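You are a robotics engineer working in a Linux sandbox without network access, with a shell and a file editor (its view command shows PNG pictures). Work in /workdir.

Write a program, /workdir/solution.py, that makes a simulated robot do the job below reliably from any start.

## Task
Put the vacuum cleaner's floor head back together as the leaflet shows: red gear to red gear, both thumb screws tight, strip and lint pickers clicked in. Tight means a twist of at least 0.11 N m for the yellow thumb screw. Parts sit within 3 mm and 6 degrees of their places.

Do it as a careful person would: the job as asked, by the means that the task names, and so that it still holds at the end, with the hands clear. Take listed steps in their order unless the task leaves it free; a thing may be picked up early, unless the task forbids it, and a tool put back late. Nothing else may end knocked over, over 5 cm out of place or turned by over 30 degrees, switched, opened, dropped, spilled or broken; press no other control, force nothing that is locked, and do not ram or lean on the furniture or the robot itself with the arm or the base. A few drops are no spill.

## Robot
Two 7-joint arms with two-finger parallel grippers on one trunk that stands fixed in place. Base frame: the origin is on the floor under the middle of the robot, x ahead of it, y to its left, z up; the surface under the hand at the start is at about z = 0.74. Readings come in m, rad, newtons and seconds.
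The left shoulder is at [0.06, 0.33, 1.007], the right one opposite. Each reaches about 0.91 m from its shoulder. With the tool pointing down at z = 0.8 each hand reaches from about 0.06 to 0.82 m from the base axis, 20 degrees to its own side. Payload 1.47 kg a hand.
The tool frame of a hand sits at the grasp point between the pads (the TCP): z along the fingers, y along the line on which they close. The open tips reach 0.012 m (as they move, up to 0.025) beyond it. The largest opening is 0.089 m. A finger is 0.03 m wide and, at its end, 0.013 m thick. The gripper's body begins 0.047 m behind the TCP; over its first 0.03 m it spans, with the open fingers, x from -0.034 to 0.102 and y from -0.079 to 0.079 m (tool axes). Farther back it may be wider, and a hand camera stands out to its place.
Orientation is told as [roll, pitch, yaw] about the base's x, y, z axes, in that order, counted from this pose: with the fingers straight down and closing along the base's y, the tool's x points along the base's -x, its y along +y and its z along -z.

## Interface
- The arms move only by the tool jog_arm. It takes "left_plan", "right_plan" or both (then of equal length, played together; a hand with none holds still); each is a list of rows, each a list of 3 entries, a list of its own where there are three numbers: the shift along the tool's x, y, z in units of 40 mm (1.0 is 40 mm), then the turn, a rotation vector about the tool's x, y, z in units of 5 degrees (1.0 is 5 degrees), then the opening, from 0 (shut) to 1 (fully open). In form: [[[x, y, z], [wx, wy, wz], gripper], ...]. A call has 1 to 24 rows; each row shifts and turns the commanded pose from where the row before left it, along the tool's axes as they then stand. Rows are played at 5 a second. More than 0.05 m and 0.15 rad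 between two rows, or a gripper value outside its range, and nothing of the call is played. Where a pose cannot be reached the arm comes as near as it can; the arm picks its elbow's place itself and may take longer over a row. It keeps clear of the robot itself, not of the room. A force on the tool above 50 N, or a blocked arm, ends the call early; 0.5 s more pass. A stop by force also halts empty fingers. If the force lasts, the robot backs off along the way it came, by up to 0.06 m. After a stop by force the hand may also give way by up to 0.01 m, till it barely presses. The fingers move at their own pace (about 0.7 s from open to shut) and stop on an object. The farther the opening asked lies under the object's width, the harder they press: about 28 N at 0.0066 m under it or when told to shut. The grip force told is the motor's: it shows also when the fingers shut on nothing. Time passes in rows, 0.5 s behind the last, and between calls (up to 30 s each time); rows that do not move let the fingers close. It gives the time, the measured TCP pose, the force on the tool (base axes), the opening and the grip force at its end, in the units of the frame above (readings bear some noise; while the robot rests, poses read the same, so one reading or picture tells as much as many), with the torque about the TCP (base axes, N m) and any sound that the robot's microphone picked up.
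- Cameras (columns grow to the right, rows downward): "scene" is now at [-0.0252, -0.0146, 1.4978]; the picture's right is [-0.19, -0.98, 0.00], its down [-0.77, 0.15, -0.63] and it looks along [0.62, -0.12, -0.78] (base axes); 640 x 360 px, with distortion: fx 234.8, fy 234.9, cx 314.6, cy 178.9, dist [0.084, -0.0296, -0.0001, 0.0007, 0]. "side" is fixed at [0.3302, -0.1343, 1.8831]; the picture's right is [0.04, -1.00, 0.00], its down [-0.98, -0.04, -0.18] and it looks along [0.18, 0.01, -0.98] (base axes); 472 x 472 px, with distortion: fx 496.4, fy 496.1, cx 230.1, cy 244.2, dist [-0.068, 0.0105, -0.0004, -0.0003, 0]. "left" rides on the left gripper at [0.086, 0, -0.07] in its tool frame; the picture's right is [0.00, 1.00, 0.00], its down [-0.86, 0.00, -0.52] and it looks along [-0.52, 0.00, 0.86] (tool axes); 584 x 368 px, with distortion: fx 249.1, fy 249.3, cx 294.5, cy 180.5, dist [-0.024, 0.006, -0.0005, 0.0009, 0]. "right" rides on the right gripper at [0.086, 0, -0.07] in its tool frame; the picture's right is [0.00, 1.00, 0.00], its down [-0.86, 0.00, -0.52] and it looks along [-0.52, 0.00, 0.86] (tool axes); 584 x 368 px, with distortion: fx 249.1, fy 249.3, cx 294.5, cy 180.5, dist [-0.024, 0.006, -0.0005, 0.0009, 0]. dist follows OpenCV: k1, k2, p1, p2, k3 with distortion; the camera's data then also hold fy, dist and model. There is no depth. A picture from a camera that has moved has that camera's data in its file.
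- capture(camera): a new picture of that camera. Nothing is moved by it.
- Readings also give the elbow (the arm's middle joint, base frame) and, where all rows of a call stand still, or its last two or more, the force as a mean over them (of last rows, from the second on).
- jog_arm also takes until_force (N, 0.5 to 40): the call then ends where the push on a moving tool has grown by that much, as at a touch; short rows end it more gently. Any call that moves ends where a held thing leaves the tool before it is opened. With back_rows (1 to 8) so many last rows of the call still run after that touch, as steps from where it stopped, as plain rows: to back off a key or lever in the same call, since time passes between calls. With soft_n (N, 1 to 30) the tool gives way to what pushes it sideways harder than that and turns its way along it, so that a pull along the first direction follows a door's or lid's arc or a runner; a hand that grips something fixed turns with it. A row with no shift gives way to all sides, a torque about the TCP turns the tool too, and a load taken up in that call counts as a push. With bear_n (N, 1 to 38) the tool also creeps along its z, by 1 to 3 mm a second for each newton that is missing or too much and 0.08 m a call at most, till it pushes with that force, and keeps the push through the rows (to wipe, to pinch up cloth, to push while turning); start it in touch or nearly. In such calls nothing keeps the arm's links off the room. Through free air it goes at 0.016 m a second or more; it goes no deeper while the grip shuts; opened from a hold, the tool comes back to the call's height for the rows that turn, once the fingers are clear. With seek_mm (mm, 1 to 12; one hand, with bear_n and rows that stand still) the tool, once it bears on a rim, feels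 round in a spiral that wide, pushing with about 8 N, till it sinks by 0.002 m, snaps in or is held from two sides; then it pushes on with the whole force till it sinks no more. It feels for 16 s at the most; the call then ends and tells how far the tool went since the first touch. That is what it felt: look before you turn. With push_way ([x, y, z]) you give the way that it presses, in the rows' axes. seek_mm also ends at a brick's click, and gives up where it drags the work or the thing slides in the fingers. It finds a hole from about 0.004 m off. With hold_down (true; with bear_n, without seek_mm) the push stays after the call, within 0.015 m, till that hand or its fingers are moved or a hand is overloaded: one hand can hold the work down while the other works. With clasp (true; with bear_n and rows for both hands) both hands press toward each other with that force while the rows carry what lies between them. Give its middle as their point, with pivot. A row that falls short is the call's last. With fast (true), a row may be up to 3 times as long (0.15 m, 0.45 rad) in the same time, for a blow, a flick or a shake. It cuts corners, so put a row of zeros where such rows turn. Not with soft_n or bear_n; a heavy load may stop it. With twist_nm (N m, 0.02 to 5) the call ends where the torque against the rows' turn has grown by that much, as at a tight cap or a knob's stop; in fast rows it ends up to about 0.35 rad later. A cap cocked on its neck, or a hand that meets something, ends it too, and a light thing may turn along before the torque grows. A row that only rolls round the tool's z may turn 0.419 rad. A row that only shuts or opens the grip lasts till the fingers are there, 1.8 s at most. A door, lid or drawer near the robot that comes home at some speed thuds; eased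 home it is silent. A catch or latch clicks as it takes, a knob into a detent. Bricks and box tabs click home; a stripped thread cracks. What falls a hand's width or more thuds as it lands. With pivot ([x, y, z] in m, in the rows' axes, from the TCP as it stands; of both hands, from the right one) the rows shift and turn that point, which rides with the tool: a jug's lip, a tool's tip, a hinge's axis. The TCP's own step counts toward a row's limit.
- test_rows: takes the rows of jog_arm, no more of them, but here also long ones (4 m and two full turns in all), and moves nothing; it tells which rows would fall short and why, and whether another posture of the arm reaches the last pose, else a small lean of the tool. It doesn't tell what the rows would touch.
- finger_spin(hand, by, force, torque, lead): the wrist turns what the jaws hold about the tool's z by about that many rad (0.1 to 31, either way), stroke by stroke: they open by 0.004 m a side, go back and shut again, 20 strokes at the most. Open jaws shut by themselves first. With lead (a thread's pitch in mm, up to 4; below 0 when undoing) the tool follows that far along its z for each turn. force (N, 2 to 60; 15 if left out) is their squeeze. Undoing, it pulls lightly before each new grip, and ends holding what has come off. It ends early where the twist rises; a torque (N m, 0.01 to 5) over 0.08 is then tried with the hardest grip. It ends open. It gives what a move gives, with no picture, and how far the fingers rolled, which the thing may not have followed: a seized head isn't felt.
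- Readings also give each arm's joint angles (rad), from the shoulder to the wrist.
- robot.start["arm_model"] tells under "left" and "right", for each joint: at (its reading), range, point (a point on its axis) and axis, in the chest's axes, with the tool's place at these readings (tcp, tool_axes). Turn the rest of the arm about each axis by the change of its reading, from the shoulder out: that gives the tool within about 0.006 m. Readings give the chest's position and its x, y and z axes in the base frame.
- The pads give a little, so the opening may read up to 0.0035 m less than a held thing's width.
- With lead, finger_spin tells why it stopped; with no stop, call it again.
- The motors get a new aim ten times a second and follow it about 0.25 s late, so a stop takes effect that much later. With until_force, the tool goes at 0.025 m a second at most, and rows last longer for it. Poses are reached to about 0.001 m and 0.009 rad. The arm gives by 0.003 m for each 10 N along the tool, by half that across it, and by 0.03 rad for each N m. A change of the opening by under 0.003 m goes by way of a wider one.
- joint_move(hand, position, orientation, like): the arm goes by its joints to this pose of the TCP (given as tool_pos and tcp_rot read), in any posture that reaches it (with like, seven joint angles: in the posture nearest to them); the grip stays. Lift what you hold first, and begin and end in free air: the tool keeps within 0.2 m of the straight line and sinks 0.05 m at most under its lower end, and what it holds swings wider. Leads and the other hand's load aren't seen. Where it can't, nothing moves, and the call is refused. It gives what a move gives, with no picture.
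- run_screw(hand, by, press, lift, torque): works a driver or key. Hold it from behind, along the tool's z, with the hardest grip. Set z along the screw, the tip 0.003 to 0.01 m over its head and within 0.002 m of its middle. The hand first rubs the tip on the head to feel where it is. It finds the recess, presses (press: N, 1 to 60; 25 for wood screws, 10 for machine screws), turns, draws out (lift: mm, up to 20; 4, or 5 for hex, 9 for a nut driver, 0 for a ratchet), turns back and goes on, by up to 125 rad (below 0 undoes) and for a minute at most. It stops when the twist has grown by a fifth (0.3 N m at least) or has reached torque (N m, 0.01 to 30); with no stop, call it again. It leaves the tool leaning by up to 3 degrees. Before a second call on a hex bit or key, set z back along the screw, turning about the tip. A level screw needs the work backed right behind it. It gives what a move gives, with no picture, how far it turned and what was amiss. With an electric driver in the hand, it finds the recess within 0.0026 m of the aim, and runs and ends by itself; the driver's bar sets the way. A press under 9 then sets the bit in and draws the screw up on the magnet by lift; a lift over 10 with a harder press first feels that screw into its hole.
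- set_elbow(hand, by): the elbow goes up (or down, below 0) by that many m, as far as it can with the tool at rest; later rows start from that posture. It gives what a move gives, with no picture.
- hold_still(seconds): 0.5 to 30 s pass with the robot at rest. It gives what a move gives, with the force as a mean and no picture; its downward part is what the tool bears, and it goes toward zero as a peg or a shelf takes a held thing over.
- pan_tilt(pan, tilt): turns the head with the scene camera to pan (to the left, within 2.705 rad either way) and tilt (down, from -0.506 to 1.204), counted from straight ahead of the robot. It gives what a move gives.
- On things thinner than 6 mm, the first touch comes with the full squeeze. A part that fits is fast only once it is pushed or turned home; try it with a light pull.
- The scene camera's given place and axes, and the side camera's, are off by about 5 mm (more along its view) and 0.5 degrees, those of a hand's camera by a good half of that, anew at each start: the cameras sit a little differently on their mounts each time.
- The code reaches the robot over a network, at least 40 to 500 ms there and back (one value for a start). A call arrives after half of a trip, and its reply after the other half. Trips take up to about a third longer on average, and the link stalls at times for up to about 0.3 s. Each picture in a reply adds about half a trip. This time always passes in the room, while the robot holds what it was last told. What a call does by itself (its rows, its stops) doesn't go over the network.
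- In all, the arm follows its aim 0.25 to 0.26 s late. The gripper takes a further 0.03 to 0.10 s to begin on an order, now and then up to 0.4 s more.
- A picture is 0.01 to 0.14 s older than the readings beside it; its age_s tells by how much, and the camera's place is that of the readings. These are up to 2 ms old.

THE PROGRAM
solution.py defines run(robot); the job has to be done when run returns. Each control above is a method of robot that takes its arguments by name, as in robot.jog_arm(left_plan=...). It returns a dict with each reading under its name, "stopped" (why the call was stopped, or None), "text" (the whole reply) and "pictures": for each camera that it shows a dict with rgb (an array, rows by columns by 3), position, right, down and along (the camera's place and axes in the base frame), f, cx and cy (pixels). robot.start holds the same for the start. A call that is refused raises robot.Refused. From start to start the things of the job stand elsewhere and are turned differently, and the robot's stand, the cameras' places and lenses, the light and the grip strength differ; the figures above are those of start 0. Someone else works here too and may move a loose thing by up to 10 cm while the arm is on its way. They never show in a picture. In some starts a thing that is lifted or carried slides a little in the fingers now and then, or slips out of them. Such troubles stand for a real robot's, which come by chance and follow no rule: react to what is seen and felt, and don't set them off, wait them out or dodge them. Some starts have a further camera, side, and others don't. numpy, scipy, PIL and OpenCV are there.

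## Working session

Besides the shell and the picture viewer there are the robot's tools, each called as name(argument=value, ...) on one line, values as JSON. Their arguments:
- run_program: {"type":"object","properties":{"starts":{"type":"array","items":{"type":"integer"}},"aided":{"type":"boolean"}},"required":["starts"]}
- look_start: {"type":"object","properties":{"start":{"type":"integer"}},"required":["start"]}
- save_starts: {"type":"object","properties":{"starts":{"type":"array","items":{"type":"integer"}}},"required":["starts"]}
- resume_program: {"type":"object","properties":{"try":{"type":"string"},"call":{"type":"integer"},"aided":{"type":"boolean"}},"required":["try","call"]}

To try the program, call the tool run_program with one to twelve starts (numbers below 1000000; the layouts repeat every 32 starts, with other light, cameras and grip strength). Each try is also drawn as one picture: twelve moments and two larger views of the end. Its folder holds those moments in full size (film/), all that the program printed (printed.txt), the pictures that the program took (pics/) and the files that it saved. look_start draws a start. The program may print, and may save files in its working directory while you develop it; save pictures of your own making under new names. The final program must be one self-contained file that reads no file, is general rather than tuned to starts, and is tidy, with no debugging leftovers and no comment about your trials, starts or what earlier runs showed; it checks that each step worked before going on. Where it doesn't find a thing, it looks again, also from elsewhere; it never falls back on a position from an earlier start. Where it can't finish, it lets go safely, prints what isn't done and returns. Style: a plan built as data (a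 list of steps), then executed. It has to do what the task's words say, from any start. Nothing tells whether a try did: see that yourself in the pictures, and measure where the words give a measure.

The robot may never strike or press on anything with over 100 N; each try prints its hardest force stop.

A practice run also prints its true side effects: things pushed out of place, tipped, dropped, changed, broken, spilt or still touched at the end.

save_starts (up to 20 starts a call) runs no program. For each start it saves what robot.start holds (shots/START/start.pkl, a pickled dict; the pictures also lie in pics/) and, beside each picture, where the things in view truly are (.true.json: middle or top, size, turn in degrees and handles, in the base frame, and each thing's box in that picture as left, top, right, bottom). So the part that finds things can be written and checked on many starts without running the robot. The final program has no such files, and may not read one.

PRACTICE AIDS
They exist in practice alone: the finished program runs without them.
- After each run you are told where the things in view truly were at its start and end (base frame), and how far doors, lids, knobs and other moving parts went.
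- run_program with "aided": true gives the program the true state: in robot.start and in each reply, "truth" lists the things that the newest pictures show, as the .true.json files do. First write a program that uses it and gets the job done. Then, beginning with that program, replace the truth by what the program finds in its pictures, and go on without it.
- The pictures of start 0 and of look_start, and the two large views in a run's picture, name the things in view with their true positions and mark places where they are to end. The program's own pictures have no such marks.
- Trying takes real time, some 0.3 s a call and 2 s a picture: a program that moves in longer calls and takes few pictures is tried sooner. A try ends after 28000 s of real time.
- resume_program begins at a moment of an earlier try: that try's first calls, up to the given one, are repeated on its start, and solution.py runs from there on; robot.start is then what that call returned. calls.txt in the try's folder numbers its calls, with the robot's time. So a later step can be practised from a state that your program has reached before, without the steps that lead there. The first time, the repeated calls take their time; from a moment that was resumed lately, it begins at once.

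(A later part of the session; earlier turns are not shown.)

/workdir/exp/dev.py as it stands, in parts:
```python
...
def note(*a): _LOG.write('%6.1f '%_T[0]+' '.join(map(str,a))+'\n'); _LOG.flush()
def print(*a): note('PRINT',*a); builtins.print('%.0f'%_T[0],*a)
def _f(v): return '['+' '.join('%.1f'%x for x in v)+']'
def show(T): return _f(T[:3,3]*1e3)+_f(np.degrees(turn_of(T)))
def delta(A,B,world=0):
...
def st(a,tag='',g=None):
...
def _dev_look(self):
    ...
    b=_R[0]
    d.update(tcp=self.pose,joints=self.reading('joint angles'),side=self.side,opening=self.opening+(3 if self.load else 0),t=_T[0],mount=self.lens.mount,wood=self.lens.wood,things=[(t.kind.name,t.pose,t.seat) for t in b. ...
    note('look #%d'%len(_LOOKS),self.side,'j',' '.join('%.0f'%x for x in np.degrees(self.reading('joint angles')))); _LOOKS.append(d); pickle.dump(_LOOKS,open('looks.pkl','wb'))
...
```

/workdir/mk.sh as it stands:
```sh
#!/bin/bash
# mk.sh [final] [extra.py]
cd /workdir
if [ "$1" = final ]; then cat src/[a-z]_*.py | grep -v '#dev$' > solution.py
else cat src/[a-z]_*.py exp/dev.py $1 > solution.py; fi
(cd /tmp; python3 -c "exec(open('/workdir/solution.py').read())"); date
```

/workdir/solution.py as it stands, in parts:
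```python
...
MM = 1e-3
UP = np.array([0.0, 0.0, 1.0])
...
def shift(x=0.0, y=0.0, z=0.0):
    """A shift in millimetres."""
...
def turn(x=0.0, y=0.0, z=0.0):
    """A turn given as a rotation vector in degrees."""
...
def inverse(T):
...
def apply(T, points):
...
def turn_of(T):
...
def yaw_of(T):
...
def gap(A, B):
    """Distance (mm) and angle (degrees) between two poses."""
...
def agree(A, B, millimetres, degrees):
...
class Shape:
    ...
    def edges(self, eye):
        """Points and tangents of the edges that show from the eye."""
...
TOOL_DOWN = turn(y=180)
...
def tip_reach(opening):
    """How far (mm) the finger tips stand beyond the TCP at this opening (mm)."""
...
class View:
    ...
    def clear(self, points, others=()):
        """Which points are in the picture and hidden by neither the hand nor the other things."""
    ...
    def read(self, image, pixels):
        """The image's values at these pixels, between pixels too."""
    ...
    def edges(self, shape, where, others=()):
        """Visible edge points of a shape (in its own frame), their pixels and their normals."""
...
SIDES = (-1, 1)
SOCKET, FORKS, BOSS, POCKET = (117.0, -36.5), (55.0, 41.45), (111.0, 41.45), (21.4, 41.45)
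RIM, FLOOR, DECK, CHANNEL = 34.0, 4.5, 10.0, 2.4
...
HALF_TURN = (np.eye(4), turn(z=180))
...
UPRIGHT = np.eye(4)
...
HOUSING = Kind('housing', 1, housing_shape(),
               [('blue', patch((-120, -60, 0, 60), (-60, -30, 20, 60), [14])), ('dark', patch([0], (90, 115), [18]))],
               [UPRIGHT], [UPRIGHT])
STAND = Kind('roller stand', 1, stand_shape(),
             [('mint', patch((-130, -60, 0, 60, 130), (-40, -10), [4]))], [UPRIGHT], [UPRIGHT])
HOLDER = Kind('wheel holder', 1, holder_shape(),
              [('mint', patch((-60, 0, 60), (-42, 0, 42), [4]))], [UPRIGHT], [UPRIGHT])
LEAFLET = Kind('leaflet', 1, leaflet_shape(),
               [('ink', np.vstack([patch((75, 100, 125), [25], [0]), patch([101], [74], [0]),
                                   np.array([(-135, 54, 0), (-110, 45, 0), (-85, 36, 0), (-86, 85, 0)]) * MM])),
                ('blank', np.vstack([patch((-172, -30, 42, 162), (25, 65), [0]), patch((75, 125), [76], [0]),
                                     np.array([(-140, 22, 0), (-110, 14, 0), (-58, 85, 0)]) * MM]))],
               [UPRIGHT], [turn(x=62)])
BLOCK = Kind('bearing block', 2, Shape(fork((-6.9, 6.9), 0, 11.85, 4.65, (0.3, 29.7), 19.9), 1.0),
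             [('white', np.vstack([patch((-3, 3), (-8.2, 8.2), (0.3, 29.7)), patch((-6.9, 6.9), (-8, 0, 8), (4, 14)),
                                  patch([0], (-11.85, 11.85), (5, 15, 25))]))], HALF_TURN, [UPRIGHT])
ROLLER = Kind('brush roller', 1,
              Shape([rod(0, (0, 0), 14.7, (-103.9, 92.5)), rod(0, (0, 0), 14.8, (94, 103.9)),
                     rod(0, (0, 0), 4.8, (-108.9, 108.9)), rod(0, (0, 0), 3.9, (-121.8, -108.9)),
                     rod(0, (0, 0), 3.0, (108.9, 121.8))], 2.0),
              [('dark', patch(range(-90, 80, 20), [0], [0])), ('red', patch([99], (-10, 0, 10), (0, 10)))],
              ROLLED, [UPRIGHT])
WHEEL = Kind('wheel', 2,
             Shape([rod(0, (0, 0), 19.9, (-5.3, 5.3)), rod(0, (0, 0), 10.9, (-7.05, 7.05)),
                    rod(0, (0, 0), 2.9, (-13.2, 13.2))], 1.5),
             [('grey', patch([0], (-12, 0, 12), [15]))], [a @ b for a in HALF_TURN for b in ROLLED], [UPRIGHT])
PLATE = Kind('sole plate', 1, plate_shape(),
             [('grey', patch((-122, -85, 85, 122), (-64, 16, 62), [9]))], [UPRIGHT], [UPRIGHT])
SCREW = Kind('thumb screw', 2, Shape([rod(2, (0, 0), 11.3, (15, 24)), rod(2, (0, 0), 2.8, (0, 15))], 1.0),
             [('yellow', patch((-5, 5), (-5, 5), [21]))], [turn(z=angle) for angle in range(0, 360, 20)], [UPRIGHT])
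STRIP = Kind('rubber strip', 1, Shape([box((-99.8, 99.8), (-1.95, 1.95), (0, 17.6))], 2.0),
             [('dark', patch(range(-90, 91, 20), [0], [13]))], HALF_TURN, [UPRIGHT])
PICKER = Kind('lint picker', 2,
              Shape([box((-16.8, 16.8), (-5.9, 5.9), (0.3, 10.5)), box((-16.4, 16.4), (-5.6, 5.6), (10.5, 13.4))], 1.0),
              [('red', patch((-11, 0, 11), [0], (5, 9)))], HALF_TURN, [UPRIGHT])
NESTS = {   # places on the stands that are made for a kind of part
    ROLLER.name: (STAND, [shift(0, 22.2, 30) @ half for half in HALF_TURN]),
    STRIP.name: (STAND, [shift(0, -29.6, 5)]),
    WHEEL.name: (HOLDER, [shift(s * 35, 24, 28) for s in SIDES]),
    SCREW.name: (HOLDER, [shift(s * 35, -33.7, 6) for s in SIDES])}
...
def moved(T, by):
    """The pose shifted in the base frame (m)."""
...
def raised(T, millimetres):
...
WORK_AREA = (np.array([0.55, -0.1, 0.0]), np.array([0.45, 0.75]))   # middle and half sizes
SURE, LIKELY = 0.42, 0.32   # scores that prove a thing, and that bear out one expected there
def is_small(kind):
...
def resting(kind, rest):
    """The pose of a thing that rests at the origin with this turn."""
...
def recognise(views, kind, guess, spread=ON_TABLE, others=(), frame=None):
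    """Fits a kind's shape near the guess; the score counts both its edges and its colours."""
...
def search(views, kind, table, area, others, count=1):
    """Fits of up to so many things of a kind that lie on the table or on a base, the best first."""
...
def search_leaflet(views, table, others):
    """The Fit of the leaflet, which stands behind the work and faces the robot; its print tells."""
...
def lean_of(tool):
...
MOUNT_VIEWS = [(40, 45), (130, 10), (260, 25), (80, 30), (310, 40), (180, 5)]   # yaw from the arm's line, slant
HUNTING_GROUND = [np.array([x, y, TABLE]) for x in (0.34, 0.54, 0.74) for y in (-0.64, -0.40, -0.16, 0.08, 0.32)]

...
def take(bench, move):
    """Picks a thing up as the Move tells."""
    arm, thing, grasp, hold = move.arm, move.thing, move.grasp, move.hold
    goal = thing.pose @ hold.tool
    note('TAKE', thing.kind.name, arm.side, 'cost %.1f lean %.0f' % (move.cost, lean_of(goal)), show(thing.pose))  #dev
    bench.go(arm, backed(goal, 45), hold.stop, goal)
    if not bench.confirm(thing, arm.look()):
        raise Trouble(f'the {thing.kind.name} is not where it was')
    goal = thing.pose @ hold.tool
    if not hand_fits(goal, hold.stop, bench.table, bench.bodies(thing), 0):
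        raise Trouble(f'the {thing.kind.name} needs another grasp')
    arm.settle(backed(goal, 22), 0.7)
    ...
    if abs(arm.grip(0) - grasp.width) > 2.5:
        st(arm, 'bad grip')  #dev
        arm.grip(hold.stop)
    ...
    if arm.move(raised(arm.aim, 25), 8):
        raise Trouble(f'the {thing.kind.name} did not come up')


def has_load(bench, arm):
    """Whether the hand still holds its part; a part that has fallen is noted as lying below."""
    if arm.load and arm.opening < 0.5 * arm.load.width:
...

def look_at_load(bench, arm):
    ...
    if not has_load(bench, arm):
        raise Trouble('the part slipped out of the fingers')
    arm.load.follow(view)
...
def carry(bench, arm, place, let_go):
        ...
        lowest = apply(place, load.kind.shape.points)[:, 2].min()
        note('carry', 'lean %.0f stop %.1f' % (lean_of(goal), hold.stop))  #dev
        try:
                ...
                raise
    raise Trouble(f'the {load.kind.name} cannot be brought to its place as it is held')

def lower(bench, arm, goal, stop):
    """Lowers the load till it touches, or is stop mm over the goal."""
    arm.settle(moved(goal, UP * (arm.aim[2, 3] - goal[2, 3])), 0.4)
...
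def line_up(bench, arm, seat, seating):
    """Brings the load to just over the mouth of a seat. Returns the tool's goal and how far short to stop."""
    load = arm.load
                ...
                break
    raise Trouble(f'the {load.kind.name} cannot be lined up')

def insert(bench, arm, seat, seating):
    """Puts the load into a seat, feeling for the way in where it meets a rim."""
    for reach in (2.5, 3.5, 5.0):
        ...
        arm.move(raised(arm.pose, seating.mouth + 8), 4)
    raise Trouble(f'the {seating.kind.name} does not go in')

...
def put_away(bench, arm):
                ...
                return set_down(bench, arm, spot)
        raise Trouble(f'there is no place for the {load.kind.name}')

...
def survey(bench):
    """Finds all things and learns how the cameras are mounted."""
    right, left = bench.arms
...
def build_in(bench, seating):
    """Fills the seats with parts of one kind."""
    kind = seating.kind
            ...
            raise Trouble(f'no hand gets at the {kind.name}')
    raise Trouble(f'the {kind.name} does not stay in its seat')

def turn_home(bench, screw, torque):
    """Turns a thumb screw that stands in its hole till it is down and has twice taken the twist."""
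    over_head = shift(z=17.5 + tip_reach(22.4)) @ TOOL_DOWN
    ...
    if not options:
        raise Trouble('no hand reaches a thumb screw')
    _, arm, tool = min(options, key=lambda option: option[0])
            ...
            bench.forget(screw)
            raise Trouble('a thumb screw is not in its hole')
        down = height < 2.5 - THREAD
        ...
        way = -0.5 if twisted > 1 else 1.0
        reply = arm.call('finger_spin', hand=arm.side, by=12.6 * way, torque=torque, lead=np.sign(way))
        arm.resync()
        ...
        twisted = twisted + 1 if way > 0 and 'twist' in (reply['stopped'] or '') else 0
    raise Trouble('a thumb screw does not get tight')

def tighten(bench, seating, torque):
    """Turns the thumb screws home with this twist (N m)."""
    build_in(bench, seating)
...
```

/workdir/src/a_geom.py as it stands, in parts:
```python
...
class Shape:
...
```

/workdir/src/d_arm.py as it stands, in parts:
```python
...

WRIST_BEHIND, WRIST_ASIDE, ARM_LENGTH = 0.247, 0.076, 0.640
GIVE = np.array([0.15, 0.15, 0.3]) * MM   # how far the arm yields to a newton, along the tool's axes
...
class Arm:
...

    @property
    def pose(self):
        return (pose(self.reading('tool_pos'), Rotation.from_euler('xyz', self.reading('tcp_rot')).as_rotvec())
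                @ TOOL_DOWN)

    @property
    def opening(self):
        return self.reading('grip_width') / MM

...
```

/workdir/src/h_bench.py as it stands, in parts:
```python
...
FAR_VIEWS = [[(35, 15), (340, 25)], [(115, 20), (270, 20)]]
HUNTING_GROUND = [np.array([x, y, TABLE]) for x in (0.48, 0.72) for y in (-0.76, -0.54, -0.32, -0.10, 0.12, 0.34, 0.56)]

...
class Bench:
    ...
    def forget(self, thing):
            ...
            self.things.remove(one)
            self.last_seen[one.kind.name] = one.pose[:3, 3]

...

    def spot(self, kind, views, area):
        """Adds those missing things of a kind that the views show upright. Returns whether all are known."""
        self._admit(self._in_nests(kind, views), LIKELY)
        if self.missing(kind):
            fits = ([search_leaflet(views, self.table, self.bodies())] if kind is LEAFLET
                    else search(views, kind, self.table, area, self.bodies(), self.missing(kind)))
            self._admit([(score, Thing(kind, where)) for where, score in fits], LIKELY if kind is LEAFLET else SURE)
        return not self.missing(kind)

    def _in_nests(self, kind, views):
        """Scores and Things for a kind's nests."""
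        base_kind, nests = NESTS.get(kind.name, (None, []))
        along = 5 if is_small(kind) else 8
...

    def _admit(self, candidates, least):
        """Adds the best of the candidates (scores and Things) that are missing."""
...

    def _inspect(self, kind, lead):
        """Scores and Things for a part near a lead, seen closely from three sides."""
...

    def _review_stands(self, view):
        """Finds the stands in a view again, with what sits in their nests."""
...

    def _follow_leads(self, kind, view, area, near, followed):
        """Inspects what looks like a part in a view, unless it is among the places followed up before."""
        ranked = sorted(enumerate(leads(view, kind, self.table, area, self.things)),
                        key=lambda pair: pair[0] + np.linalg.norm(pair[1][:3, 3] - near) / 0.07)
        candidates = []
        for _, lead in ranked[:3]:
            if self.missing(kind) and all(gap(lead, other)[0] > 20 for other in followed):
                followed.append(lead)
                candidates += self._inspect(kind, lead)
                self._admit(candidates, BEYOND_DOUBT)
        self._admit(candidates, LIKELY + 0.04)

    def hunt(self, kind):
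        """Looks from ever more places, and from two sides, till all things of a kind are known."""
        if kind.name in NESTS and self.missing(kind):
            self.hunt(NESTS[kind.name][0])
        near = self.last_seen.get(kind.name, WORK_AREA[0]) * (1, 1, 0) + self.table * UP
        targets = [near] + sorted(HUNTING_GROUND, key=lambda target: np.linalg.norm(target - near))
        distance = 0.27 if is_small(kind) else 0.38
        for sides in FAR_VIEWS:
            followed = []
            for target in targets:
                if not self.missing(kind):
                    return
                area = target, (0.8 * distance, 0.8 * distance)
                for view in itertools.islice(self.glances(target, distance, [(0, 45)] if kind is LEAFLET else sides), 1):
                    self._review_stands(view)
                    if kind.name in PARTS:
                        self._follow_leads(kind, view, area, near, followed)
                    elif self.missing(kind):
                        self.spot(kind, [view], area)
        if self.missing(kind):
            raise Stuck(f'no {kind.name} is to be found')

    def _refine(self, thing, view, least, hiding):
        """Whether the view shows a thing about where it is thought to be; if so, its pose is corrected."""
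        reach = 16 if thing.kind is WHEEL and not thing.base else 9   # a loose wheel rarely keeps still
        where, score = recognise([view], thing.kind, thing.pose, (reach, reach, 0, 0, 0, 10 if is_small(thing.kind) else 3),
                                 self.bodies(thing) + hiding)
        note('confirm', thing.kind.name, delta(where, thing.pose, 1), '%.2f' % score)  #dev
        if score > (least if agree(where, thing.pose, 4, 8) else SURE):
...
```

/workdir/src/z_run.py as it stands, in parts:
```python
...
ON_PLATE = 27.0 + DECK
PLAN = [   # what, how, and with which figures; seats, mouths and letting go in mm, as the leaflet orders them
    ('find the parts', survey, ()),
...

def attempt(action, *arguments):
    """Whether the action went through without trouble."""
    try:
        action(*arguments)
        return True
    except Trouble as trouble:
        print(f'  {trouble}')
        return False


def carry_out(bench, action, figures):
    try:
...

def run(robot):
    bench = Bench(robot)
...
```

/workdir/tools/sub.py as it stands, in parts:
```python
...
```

```bash
cd /workdir && cat > /tmp/ed.py <<'EOF'
exec(open('/workdir/tools/sub.py').read())
P='src/h_bench.py'
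sub(P,"for x in (0.48, 0.72) for y in (-0.76, -0.54, -0.32, -0.10, 0.12, 0.34, 0.56)]","for x in (0.34, 0.54, 0.74) for y in (-0.64, -0.40, -0.16, 0.08, 0.32)]")
sub(P,'''    @property
    def body(self):
        return self.kind.shape, self.pose
''','''    @property
    def centre(self):
        return apply(self.pose, self.kind.shape.centre)

    @property
    def body(self):
        return self.kind.shape, self.pose
''')
sub(P,"self.last_seen[one.kind.name] = one.pose[:3, 3]","self.last_seen[one.kind.name] = one.centre")
between(P,'    def spot(self','    def _in_nests','''    def spot(self, kind, views, area):
        """Adds those missing things of a kind that the views show upright. Returns whether all are known."""
        self._admit(self._in_nests(kind, views), LIKELY)
        if self.missing(kind) and kind is LEAFLET:
            where, score = search_leaflet(views, self.table, self.bodies())
            self._admit([(score, Thing(kind, where))], LIKELY)
        elif self.missing(kind):
            fits = search(views, kind, self.table, area, self.bodies(), self.missing(kind))
            self._admit([(score, Thing(kind, where)) for where, score in fits], SURE)
        return not self.missing(kind)

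''')
between(P,'    def _admit(self','    def _inspect','''    def _trust(self, score, thing):
        """A score, lowered for grasps that missed this pose, raised for a stand that shows where it did before."""
        kind = thing.kind
        misses = sum(other.kind is kind and same_pose(kind, thing.pose, other.pose, 8, 20) for other in self.missed)
        again = kind.name not in PARTS and np.linalg.norm(thing.centre - self.last_seen.get(kind.name, 0)) < 5 * MM
        return score * 0.8 ** misses * (1.4 if again else 1.0)

    def _admit(self, candidates, least):
        """Adds the best of the candidates (scores and Things) as far as they are missing."""
        for score, thing in sorted(((self._trust(*one), one[1]) for one in candidates), key=lambda one: -one[0]):
            kind = thing.kind
            if self.missing(kind) and all(np.linalg.norm(other.centre - thing.centre) > 11 * MM for other in self.all(kind)):
                note('admit' if score > least else 'doubt', kind.name, show(thing.pose), 'nest' * bool(thing.base), '%.2f' % score)  #dev
                if score <= least:
                    if score > 0.25:
                        self.last_seen.setdefault(kind.name, thing.centre)
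                    return
                self.things.append(thing)

''')
between(P,'    def _review_stands','    def _refine','''    def _follow_leads(self, kind, view, area, near, followed):
        """Inspects what looks like a part in a view, unless it is among the places followed up before."""
        ranked = sorted(enumerate(leads(view, kind, self.table, area, self.things)),
                        key=lambda pair: pair[0] + np.linalg.norm(pair[1][:3, 3] - near) / 0.07)
        candidates = []
        for lead in [lead for _, lead in ranked if lead[0, 3] > self.housing.pose[0, 3] - 0.14][:3]:
            if self.missing(kind) and all(gap(lead, other)[0] > 20 for other in followed):
                followed.append(lead)
                candidates += self._inspect(kind, lead)
                self._admit(candidates, BEYOND_DOUBT)
        self._admit(candidates, LIKELY + 0.04)

    def _comb(self, kind, view, area, near, followed):
        """Searches one view for a kind; a stand goes before and with the parts that sit on it."""
        if kind.name in NESTS:
            for base in self.all(NESTS[kind.name][0]):
                if view.clear(apply(base.pose, base.kind.shape.points), self.bodies(base)).mean() > 0.5:
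                    self.confirm(base, view)
            self.hunt(NESTS[kind.name][0])
        if kind.name in PARTS:
            self._follow_leads(kind, view, area, near, followed)
        elif self.spot(kind, [view], area):
            for name in (name for name, (base_kind, _) in NESTS.items() if base_kind is kind):
                self._admit(self._in_nests(PARTS[name], [view]), SURE)

    def hunt(self, kind):
        """Looks from ever more places, and from two sides, till all things of a kind are known."""
        near = self.last_seen.get(kind.name, WORK_AREA[0]) * (1, 1, 0) + self.table * UP
        targets = [near] + sorted(HUNTING_GROUND, key=lambda target: np.linalg.norm(target - near))
        distance = 0.27 if is_small(kind) or kind is HOLDER else 0.38
        for sides in FAR_VIEWS:
            followed = []
            for target in targets:
                if not self.missing(kind):
                    return
                for view in itertools.islice(self.glances(target, distance, [(0, 45)] if kind is LEAFLET else sides), 1):
                    self._comb(kind, view, (target, (0.8 * distance, 0.8 * distance)), near, followed)
        if self.missing(kind):
            raise Stuck(f'no {kind.name} is to be found')

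''')
EOF
python3 /tmp/ed.py
cat > src/i_work.py <<'EOF'


# ------------------------------------------------------------------ handling one part

Seating = namedtuple('Seating', 'kind seats mouth let_go tops click')
TOUCH, PUSH = 4.0, 10.0   # N
HOVER = 66.0              # mm over the table at which a load waits
THREAD = 6.0              # mm that a thumb screw sinks as it is turned home


def take(bench, move):
    """Picks a thing up as the Move tells."""
    arm, thing, grasp, hold = move.arm, move.thing, move.grasp, move.hold
    goal = thing.pose @ hold.tool
    note('TAKE', thing.kind.name, arm.side, 'cost %.1f lean %.0f w %.0f' % (move.cost, lean_of(goal), grasp.width), show(thing.pose))  #dev
    bench.go(arm, backed(goal, 45), hold.gap, goal)
    if not bench.confirm(thing, arm.look()):
        raise Trouble(f'the {thing.kind.name} is not where it was')
    goal = thing.pose @ hold.tool
    if not hand_fits(goal, hold.gap, bench.table, bench.bodies(thing), 0):
        raise Trouble(f'the {thing.kind.name} needs another grasp')
    arm.settle(backed(goal, 22), 0.7)
    met = arm.move(goal, 4, until_force=TOUCH + 1) and gap(arm.pose, goal)[0] > 2.5
    if met:
        arm.shunned.append(goal)
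    else:
        arm.settle(goal, 0.5)
    if met or not 0.5 * grasp.width < arm.grip(0) < grasp.width + 2.5 or arm.opening < grasp.width - 2.5:
        st(arm, 'bad grip', goal)  #dev
        arm.grip(hold.gap)
        arm.move(backed(goal, 45), 10)
        bench.missed.append(Thing(thing.kind, thing.pose))
        bench.forget(thing)
        raise Trouble(f'the fingers did not get the {thing.kind.name}')
    st(arm, 'shut', goal)  #dev
    bench.things.remove(thing)
    take_over(arm, thing, grasp, goal)
    if arm.move(raised(arm.aim, 25), 8, until_force=15):
        raise Trouble(f'the {thing.kind.name} did not come up')


def take_over(arm, thing, grasp, goal):
    """Makes a thing the load of the hand that has just shut on it, about at the goal."""
    error = inverse(arm.pose) @ goal
    held = pose(error[:3, 3] * (1, 0, 1), turn_of(error) * (0, 1, 0)) @ inverse(grasp.tool)
    arm.load = Load(thing.kind, grasp.width, held, thing)
    arm.load.memorise(arm.look())


def has_load(bench, arm):
    """Whether the hand still holds its part; a part that has fallen is noted as lying below."""
    if arm.load and arm.opening < 0.5 * arm.load.width:
        note('DROPPED', arm.load.kind.name, show(arm.pose))  #dev
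        bench.last_seen[arm.load.kind.name] = apply(arm.pose @ arm.load.held, arm.load.kind.shape.centre)
        arm.load = None
    return arm.load is not None


def look_at_load(bench, arm):
    view = arm.look()
    if not has_load(bench, arm):
        raise Trouble('the part slipped out of the fingers')
    arm.load.follow(view)
    return view


def bring(bench, arm, hover, goal):
    """Brings the load to a hovering pose. A wheel travels aslant, so that it cannot roll away should it fall."""
    load = arm.load
    if load.kind is WHEEL and tilt_of(WHEEL, arm.aim @ load.held) < FALLEN and gap(arm.aim, hover)[0] > 40:
        slants = [load.held @ turn(y=0) @ inverse(load.held) @ shift(z=25) @ turn(x=side * 28) @ shift(z=-25) for side in SIDES]
        slant = min(slants, key=lambda one: max(arm.overreach(T @ one) for T in (arm.aim, hover)))
        arm.move(arm.drawn_in(raised(arm.aim @ slant, 5)))
        bench.go(arm, hover @ slant)
    bench.go(arm, hover, None, goal)


def carry(bench, arm, place, let_go, aside=0.0):
    """Carries the load to well over a place, and so far (m) beyond it. Returns its turn there and how far short to stop."""
    load = arm.load
    for _ in range(4):
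        choices = reachable(arm, load.kind.alike, place, inverse(load.held))
        hold = (hold_to_place(place, load.width, choices, let_go, bench.table, bench.bodies())
                or hold_to_place(raised(place, 1.5), load.width, choices, let_go, bench.table, bench.bodies(), 0))
        if hold is None:
            break
        goal = place @ hold.tool
        hover = moved(goal, (aside, 0, bench.table + HOVER * MM - load.kind.shape.lowest(place)))
        note('carry', 'lean %.0f stop %.1f' % (lean_of(goal), hold.gap))  #dev
        try:
            bring(bench, arm, hover, goal)
            return hold.tool @ load.held, hold.gap
        except Trouble:
            if not any(bad is goal for bad in arm.shunned):
                raise
    raise Trouble(f'the {load.kind.name} cannot be brought to its place as it is held')


def lower(bench, arm, goal, stop):
    """Lowers the load till it touches, or is stop mm over the goal."""
    arm.settle(moved(goal, UP * (arm.aim[2, 3] - goal[2, 3])), 0.4)
    st(arm, 'hover', goal)  #dev
    arm.heard = ''
    arm.move(raised(goal, stop - 1.5), 2, until_force=TOUCH)
    st(arm, 'touch', goal)  #dev
    if not has_load(bench, arm):
        raise Trouble('the part slipped out of the fingers')


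def release(bench, arm):
    """Lets go of the load and draws the hand back."""
    arm.ease()
    roomy = hand_fits(arm.pose, arm.load.width + 9, bench.table, bench.bodies(), 1.0)
    arm.grip(arm.load.width + (9 if roomy else 4.5))
    arm.load = None
    arm.move(backed(arm.aim, 45), 8)


def set_down(bench, arm, place, let_go):
    """Sets the load down loose as this Thing; unless it stands upright then, it has to be looked for."""
    load = arm.load
    alike, stop = carry(bench, arm, place.pose, let_go)
    view = look_at_load(bench, arm)
    if place.base and not bench.confirm(place.base, view, arm.hiding()):
        raise Trouble(f'the {place.base.kind.name} is not where it was')
    goal = place.pose @ alike @ inverse(load.held)
    arm.settle(moved(goal, UP * (arm.aim[2, 3] - goal[2, 3])), 1.0)
    arm.move(raised(goal, 14 + stop), 6, until_force=TOUCH)
    lower(bench, arm, goal, stop + 1 if stop else -2)
    if place.base and arm.pose[2, 3] - goal[2, 3] > (stop + 2) * MM:
        arm.bear(6, 1.4, seek_mm=3)
    height = (arm.pose[2, 3] - goal[2, 3]) / MM
    release(bench, arm)
    bench.things.append(Thing(place.kind, place.pose, place.base))
    if abs(height) > 4 or tilt_of(place.kind, place.pose) > 1:
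        bench.forget(bench.things[-1])


def line_up(bench, arm, seat, seating):
    """Brings the load to just over the mouth of a seat. Returns the tool's goal and how far short to stop."""
    load = arm.load
    covers = load.kind is PLATE   # it would hide the housing from right above
    for _ in range(4):
        alike, stop = carry(bench, arm, bench.housing.pose @ seat, seating.let_go, 0.08 * covers)
        planned = bench.housing.pose @ seat @ alike @ inverse(load.held)
        for spread in (9, 3):
            view = look_at_load(bench, arm)
            if spread == 9 or not covers:
                bench.sight_housing(view, spread, arm.hiding())
            goal = bench.housing.pose @ seat @ alike @ inverse(load.held)
            if not agree(goal, planned, 10, 4):
                break
            if spread == 3:
                return goal, stop
            if arm.move(moved(goal, UP * (arm.aim[2, 3] - goal[2, 3])), LADEN[0]) or arm.move(raised(goal, seating.mouth + 5), 8):
                break
    raise Trouble(f'the {load.kind.name} cannot be lined up')


def snapped(sounds):
    """Whether a part that has made these sounds is clicked in now."""
    return sounds.rfind('snap') > sounds.rfind('pop')


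def insert(bench, arm, seat, seating):
    """Puts the load into a seat, feeling for the way in where it meets a rim."""
    for reach in (2.5, 3.5, 5.0):
        goal, stop = line_up(bench, arm, seat, seating)
        lower(bench, arm, goal, stop)

        def is_in(slack):
            return snapped(arm.heard) if seating.click else arm.pose[2, 3] - goal[2, 3] < (slack + 1.3) * MM

        for slack, options in ((stop, {}), (seating.let_go, {'seek_mm': reach})):
            if not is_in(slack):
                arm.bear(PUSH, 1.4, **options)
                st(arm, 'bear', goal)  #dev
        if not has_load(bench, arm):
            raise Trouble('the part slipped out of the fingers')
        if is_in(seating.let_go):
            release(bench, arm)
            part = Thing(seating.kind, bench.housing.pose @ seat, bench.housing)
            bench.things.append(part)
            view = arm.look()
            part.sounds = arm.heard
            return bench.sight_housing(view, 6)
        arm.move(raised(arm.pose, seating.mouth + 8), 4)
    raise Trouble(f'the {seating.kind.name} does not go in')


def press(bench, part, point, force):
    """Presses on a point of a part's top with shut finger tips. Returns how far (mm) that stands too high."""
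    arm, goal = best_finger(bench.arms, pose(point) @ turn(z=yaw_of(part.pose)), 0 * UP, bench.table, bench.bodies(part))
    bench.go(arm, raised(goal, 18), 0, goal)
    arm.settle(raised(goal, 15), 1.0)
    arm.heard = ''
    if arm.move(raised(goal, -5), 2, until_force=TOUCH):
        arm.bear(force)
    st(arm, 'press', goal)  #dev
    height = (arm.pose[2, 3] - goal[2, 3]) / MM
    arm.move(raised(arm.pose, 35), 8)
    part.sounds += arm.heard
    return arm, height


def feel_seat(bench, part, seat, seating):
    """Presses a part home. It counts as built in if it is then level with its seat, and clicked in if it must be."""
    part.pose, heights, arm = bench.housing.pose @ seat, [0.0], None
    for force in (PUSH, 1.8 * PUSH) if seating.tops else ():
        arms, heights = zip(*(press(bench, part, point, force) for point in apply(part.pose, np.array(seating.tops) * MM)))
        arm = arms[-1]
        if min(heights) < -2.5 or (max(heights) < 1.6 and snapped(part.sounds) == seating.click):
            break
    note('FELT', part.kind.name, _f(heights), repr(part.sounds))  #dev
    seated = max(heights) < 1.6 and snapped(part.sounds) == seating.click
    felt = Thing(part.kind, part.pose if seated else raised(part.pose, np.mean(heights)), bench.housing if seated else None)
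    felt.felt = True
    bench.things[bench.things.index(part)] = felt
    if min(heights) < -2.5 or max(heights) - min(heights) > 5:
        bench.forget(felt)
    if arm:
        bench.sight_housing(arm.look(), 6)


# ------------------------------------------------------------------ parts that cannot go straight to their seats

DIRECT = 9.0   # a move that costs more than this goes by way of a stopover, if there is one


def table_places(bench, kind, near, rests, yaws, others, room):
    """Things in these rests on free spots of the table, with room (mm) round them; the nearest to a point first."""
    places = (spot @ turn(z=yaw) @ resting(kind, rest) for spot in bench.free_spots(near) for yaw in yaws for rest in rests)
    return (Thing(kind, where) for where in places if not touches(kind.shape, where, others, room))


def resting_places(bench, kind, near, yaw, others):
    """Costs and Things for where a part can be left upright: in the free nests made for it, and on the table."""
    base_kind, nests = NESTS.get(kind.name, (None, []))
    nested = [Thing(kind, base.pose @ nest, base) for base in bench.all(base_kind) for nest in nests]
    nested = [place for place in nested if not touches(kind.shape, raised(place.pose, 2), others, -1.5)
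              and all(np.linalg.norm(place.centre - other.centre) > 15 * MM for other in bench.all(kind))]
    loose = table_places(bench, kind, near, [UPRIGHT], yaw + np.arange(0, 180, 45), others, 25)
    shaky = 5.0 if kind in (WHEEL, STRIP, ROLLER) else 0.0
    return [(0.0, place) for place in nested] + [(shaky, place) for place in itertools.islice(loose, 0, 60, 3)]


def stopover(bench, part, target, let_go):
    """The best Move of a part to an upright rest from where it gets to the target, or None."""
    others = bench.bodies(part)
    places = resting_places(bench, part.kind, (part.centre + target.centre) / 2, yaw_of(target.pose), others)
    onward = ((cost, place, best_move(bench.arms, place, [(0, target)], let_go, bench.table, others)) for cost, place in places)
    useful = itertools.islice(((cost + 2 * move.cost, place) for cost, place, move in onward if move), 5)
    return best_move(bench.arms, part, list(useful), 0, bench.table, others)


def tumble(bench, part):
    """The Move that brings a fallen part to a free spot, as nearly upright as a hand can turn it; or None."""
    kind, others = part.kind, bench.bodies(part)
    tilt = int(tilt_of(kind, part.pose))
    for left in range(max(tilt - 95, 0) // 10 * 10, tilt + 5, 10) if tilt > FALLEN else ():
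        places = table_places(bench, kind, part.centre, [turn(x=left), turn(y=left)], range(0, 360, 90), others, 55)
        move = best_move(bench.arms, part, [(0, place) for place in itertools.islice(places, 8)], 8, bench.table, others)
        if move:
            note('TUMBLE', tilt, left)  #dev
            return move
    return None


def drag(bench, part):
    """Draws a part that no grasp gets at toward the open, with shut finger tips on its top."""
    shape, others = part.kind.shape, bench.bodies(part)
    ways = np.array([alike[:3, 0] for alike in ANY_YAW])
    room = np.array([next((far for far in range(4, 40, 4)
                           if touches(shape, moved(raised(part.pose, 2), way * far * MM), others, 0)), 40) for way in ways])
    open_side = room @ ways + 100 * (bench.housing.centre + (0.08, 0, 0) - part.centre)
    best = np.argmax(room * (ways @ open_side))
    travel = ways[best] * (26 if part.kind is ROLLER else min(room[best] - 3, 22)) * MM
    points = apply(part.pose, shape.edges(apply(inverse(part.pose), part.centre + 10 * ways[best]))[0])
    top = points[points[:, 2] > points[:, 2].max() - 2 * MM]
    point = pose((*top.mean(axis=0)[:2], top[:, 2].max())) @ turn(z=yaw_of(bench.housing.pose))
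    arm, goal = best_finger(bench.arms, point, travel, bench.table, others)
    note('DRAG', part.kind.name, arm.side, _f(travel * 1e3), 'lean %.0f' % lean_of(goal))  #dev
    bench.go(arm, raised(goal, 18), 0, goal)
    arm.settle(raised(goal, 15), 1.0)
    arm.move(raised(goal, -6), 2, until_force=2)
    st(arm, 'on top', goal)  #dev
    arm.play(arm.line(arm.aim, moved(arm.aim, travel), 1.2), bear_n=3.5, push_way=(-arm.aim[2, :3]).tolist())
    st(arm, 'dragged', goal)  #dev
    arm.move(raised(arm.pose, 30), 5)
    bench.forget(part)


def hand_over(bench, strip):
    """One hand takes the strip, which lies flat, by its edges; the other takes it from there by its faces."""
    others = bench.bodies(strip)
    options = [(grasp, arm, hold_to_take(strip, grasp.width, reachable(arm, STRIP.alike, strip.pose, grasp.tool), bench.table, others))
               for grasp in BY_THE_EDGES for arm in bench.arms]
    moves = [Move(grasp.cost + hold.cost, arm, strip, grasp, hold, None) for grasp, arm, hold in options if hold]
    if not moves:
        return drag(bench, strip)
    move = min(moves, key=lambda one: one.cost)
    giver, taker = move.arm, next(arm for arm in bench.arms if arm is not move.arm)
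    take(bench, move)
    meeting = np.array([bench.housing.pose[0, 3] + 0.06, 0, bench.table + 0.09])
    leaning = pose(meeting) @ turn(x=-45 if giver.side == 'left' else 45)
    offer = min((leaning @ half @ TOOL_DOWN @ backed(np.eye(4), 25) for half in HALF_TURN),
                key=lambda goal: giver.wrist_spins(goal)[0][0])
    bench.go(giver, moved(offer, (meeting - apply(offer @ giver.load.held, STRIP.shape.centre)) * (1, 0, 0)))
    look_at_load(bench, giver)
    offered = Thing(STRIP, giver.pose @ giver.load.held)
    beside = 88 - np.linalg.norm(apply(giver.load.held, STRIP.shape.centre)[0]) / MM
    grasp = off_centre(beside, 0, 14.5, 4, 3.7)[0]
    goal = max((offered.pose @ alike @ grasp.tool for alike in STRIP.alike), key=lambda T: gap(T, giver.pose)[0] - 100 * T[2, 2])
    bench.travel(taker, backed(goal, 100), 26, goal)
    if taker.move(backed(goal, 30), 10, until_force=TOUCH + 2):
        raise Trouble('the hands do not meet as planned')
    taker.settle(backed(goal, 25), 0.7)
    taker.move(goal, 4, until_force=TOUCH + 1)
    taker.settle(goal, 0.5)
    passed = abs(taker.grip(0) - grasp.width) < 2
    st(taker, 'taken over', goal)  #dev
    leaver = giver if passed else taker
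    leaver.grip(30)
    leaver.move(backed(leaver.aim, 100), 10)
    if not passed:
        raise Trouble('the strip did not pass to the other hand')
    giver.load = None
    take_over(taker, offered, grasp, goal)
    return taker


def put_away(bench, arm):
    """Frees a hand after trouble: its load is set down on a free spot, or else where it came from."""
    arm.resync()
    if has_load(bench, arm):
        load, others = arm.load, bench.bodies()
        now = arm.pose @ load.held
        places = sorted(resting_places(bench, load.kind, now[:3, 3], yaw_of(now), others), key=lambda pair: pair[0])
        for place in [place for _, place in places] + [load.origin]:
            choices = reachable(arm, load.kind.alike, place.pose, inverse(load.held))
            if hold_to_place(place.pose, load.width, choices, 0, bench.table, others):
                return set_down(bench, arm, place, 0)
        raise Trouble(f'there is no place for the {load.kind.name}')


def let_down(bench, arm):
    """The last resort to free a hand: over a free spot it sinks, as it is, till it touches, and opens."""
    arm.resync()
    if has_load(bench, arm):
        load = arm.load
        centre = apply(arm.pose @ load.held, load.kind.shape.centre)
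        for place in itertools.islice(table_places(bench, load.kind, centre, [UPRIGHT], [yaw_of(arm.pose @ load.held)], bench.bodies(), 30), 1):
            attempt(bench.go, arm, moved(arm.aim, (place.centre - centre) * (1, 1, 0)))
        arm.move(moved(arm.aim, UP * (bench.table - arm.aim[2, 3])), 4, until_force=TOUCH)
        bench.last_seen[load.kind.name] = apply(arm.pose @ load.held, load.kind.shape.centre)
        release(bench, arm)


# ------------------------------------------------------------------ the steps

def survey(bench):
    """Finds all things and learns how the cameras are mounted."""
    right, left = bench.arms
    bench.things, bench.overview = [], []
    bench.look_over(right)
    for kind in (HOUSING, LEAFLET):
        if not bench.spot(kind, bench.overview, WORK_AREA):
            bench.hunt(kind)
    bench.calibrate(right)
    bench.forget(bench.all(LEAFLET)[0])
    if not bench.spot(LEAFLET, bench.overview, WORK_AREA):
        bench.hunt(LEAFLET)
    bench.look_over(left)
    bench.calibrate(left)
    for kinds in ((PLATE, STAND, HOLDER), (ROLLER, STRIP, WHEEL, SCREW, PICKER, BLOCK)):
        for kind in [kind for kind in kinds if not bench.spot(kind, bench.overview, WORK_AREA)]:
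            bench.hunt(kind)


def next_move(bench, parts, targets, let_go):
    """The part and the target to go on with, and the Move that joins them (None if no single one does)."""
    moves = {(part, target): best_move(bench.arms, part, [(0, target)], let_go, bench.table, bench.bodies(part))
             for part in parts for target in targets}

    def cost(pair):
        return moves[pair].cost if moves[pair] else 40

    pairs = min((list(zip(parts, order)) for order in itertools.permutations(targets)), key=lambda some: sum(map(cost, some)))
    part, target = min(pairs, key=cost)
    return part, target, moves[part, target]


def advance(bench, parts, seats, seating):
    """Brings one of the loose parts into one of the free seats, or at least to where that is easier."""
    targets = {Thing(seating.kind, bench.housing.pose @ seat): seat for seat in seats}
    part, target, move = next_move(bench, parts, list(targets), seating.let_go)
    detour = stopover(bench, part, target, seating.let_go) if move is None or move.cost > DIRECT else None
    if detour:
        take(bench, detour)
        set_down(bench, detour.arm, detour.place, 0)
    elif move:
        take(bench, move)
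        insert(bench, move.arm, targets[target], seating)
    elif part.kind is STRIP and tilt_of(STRIP, part.pose) > 45:
        taker = hand_over(bench, part)
        if taker:
            insert(bench, taker, targets[target], seating)
    else:
        detour = tumble(bench, part)
        if detour:
            take(bench, detour)
            set_down(bench, detour.arm, detour.place, 8)
        else:
            drag(bench, part)


def build_in(bench, seating):
    """Fills the seats with parts of one kind."""
    kind = seating.kind
    for _ in range(16):
        bench.hunt(kind)
        seated = [(part, seat) for part in bench.all(kind) for seat in seating.seats
                  if any(same_pose(kind, raised(bench.housing.pose @ seat, lift), part.pose, 2.5, 8) for lift in (-5, -2, 1, 4))]
        unfelt = [(part, seat) for part, seat in seated if not part.felt]
        loose = [part for part in bench.all(kind) if part.base is not bench.housing]
        if unfelt:
            feel_seat(bench, *unfelt[0], seating)
        elif loose:
            filled = [seat for part, seat in seated if part not in loose]
            advance(bench, loose, [seat for seat in seating.seats if not any(seat is one for one in filled)], seating)
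        else:
            return
    raise Trouble(f'the {kind.name} does not stay in its seat')


def screw_height(bench, arm, screw):
    """How far (mm) the view from here shows a screw above where it stood in its hole, or None if it isn't there."""
    view = arm.look()
    bench.sight_housing(view, 6)
    where, score = recognise([view], SCREW, screw.pose, (0.4, 0.4, 9, 0.5, 0.5, 0.5), bench.bodies(screw))
    note('SCREW', delta(where, screw.pose, 1), '%.2f' % score)  #dev
    return (where[2, 3] - screw.pose[2, 3]) / MM if score > 0.3 else None


def turn_home(bench, screw, torque):
    """Turns a thumb screw that stands in its hole till it is down and has twice taken the twist."""
    over_head = shift(z=17.5 + tip_reach(22.4)) @ TOOL_DOWN
    options = [(cost, arm, tool) for arm in bench.arms for cost, tool in reachable(arm, ANY_YAW, screw.pose, over_head)]
    if not options:
        raise Trouble('no hand reaches a thumb screw')
    _, arm, tool = min(options, key=lambda option: option[0])
    bench.go(arm, raised(screw.pose @ tool, 25), 34, screw.pose @ tool)
    twisted = 0
    for _ in range(12):
        height = screw_height(bench, arm, screw)
        if height is None:
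            arm.move(raised(arm.aim, 35), 8)
            bench.forget(screw)
            raise Trouble('a thumb screw is not in its hole')
        down = height < 2.5 - THREAD
        if down and twisted > 1:
            arm.move(raised(arm.aim, 35), 8)
            return
        goal = tool_pose(raised(screw.pose @ over_head, max(height, -THREAD))[:3, 3], yaw_and_lean(arm.aim)[0])
        arm.move(goal, 4, until_force=TOUCH)
        arm.settle(goal, 0.3)
        way = -0.5 if twisted > 1 else 1.0
        reply = arm.call('finger_spin', hand=arm.side, by=12.6 * way, torque=torque, lead=np.sign(way))
        arm.resync()
        st(arm, 'spun', goal)  #dev
        arm.grip(34)
        twisted = twisted + 1 if way > 0 and 'twist' in (reply['stopped'] or '') else 0
    raise Trouble('a thumb screw does not get tight')


def tighten(bench, seating, torque):
    """Turns the thumb screws home with this twist (N m)."""
    build_in(bench, seating)
    for screw in bench.all(SCREW):
        if screw not in bench.tight:
            turn_home(bench, screw, torque)
            bench.tight.append(screw)
EOF
cat > /tmp/ed.py <<'EOF'
exec(open('/workdir/tools/sub.py').read())
P='src/z_run.py'
between(P,'PLAN = [','def attempt','''BLOCKS_IN = Seating(BLOCK, pair(*SOCKET, FLOOR), 11.2, 7, [(0, 0, 29.7)], False)
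ROLLER_IN = Seating(ROLLER, [shift(0, SOCKET[1], 28.5)], 10.4, 4, [(-75, 0, 14.7), (75, 0, 14.7)], False)
WHEELS_IN = Seating(WHEEL, pair(*FORKS, 30.2), 14.8, 3, [(0, 0, 19.9)], False)
PLATE_ON = Seating(PLATE, [shift(z=27)], 15.0, 3, [(-88, CHANNEL, 17.7), (88, CHANNEL, 17.7)], False)
SCREWS_IN = Seating(SCREW, pair(*BOSS, ON_PLATE - 9), 9.0, 4, [], False)
STRIP_IN = Seating(STRIP, [shift(0, CHANNEL, ON_PLATE)], 7.7, 0, [(-60, 0, 17.6), (60, 0, 17.6)], True)
PICKERS_IN = Seating(PICKER, pair(*POCKET, ON_PLATE), 3.0, 0, [(0, 0, 14)], True)
PLAN = [   # what, how, and with which figures, in the leaflet's order
    ('find the parts', survey, []),
    ('bearing blocks into their sockets', build_in, [BLOCKS_IN]),
    ('roller into the blocks, red gear to red gear', build_in, [ROLLER_IN]),
    ('wheels into their forks', build_in, [WHEELS_IN]),
    ('sole plate onto the housing', build_in, [PLATE_ON]),
    ('thumb screws in and tight', tighten, [SCREWS_IN, 0.17]),
    ('strip clicked into its channel', build_in, [STRIP_IN]),
    ('lint pickers clicked into their pockets', build_in, [PICKERS_IN])]


''')
between(P,'def attempt','def run(','''def recover(bench):
    """After trouble the hands are freed, and the housing is found again."""
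    for arm in bench.arms:
        if not any(attempt(put_away, bench, arm) for _ in range(2)):
            let_down(bench, arm)
    if bench.all(HOUSING):
        bench.find_housing()


def carry_out(bench, action, figures):
    """Whether a step got done, at the first attempt or a later one."""
    try:
        for _ in range(10):
            if attempt(action, bench, *figures):
                return True
            recover(bench)
    except Stuck as reason:
        print(f'  {reason}')
    return False


''')
sub('src/d_arm.py','''WRIST_BEHIND, WRIST''','''def attempt(action, *arguments):
    """Whether the action went through without trouble."""
    try:
        action(*arguments)
        return True
    except Trouble as trouble:
        print(f'  {trouble}')
        return False


WRIST_BEHIND, WRIST''')
sub('src/i_work.py',"load.held @ turn(y=0) @ inverse(load.held) @ shift(z=25)","shift(z=25)")
sub('exp/dev.py',"(t.kind.name,t.pose,t.seat)","(t.kind.name,t.pose,t.base and t.base.kind.name)")
EOF
python3 /tmp/ed.py; ./mk.sh; python3 -m pyflakes solution.py 2>&1 | head
```

```text
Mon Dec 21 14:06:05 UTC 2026
python3.13: No module named pyflakes
```

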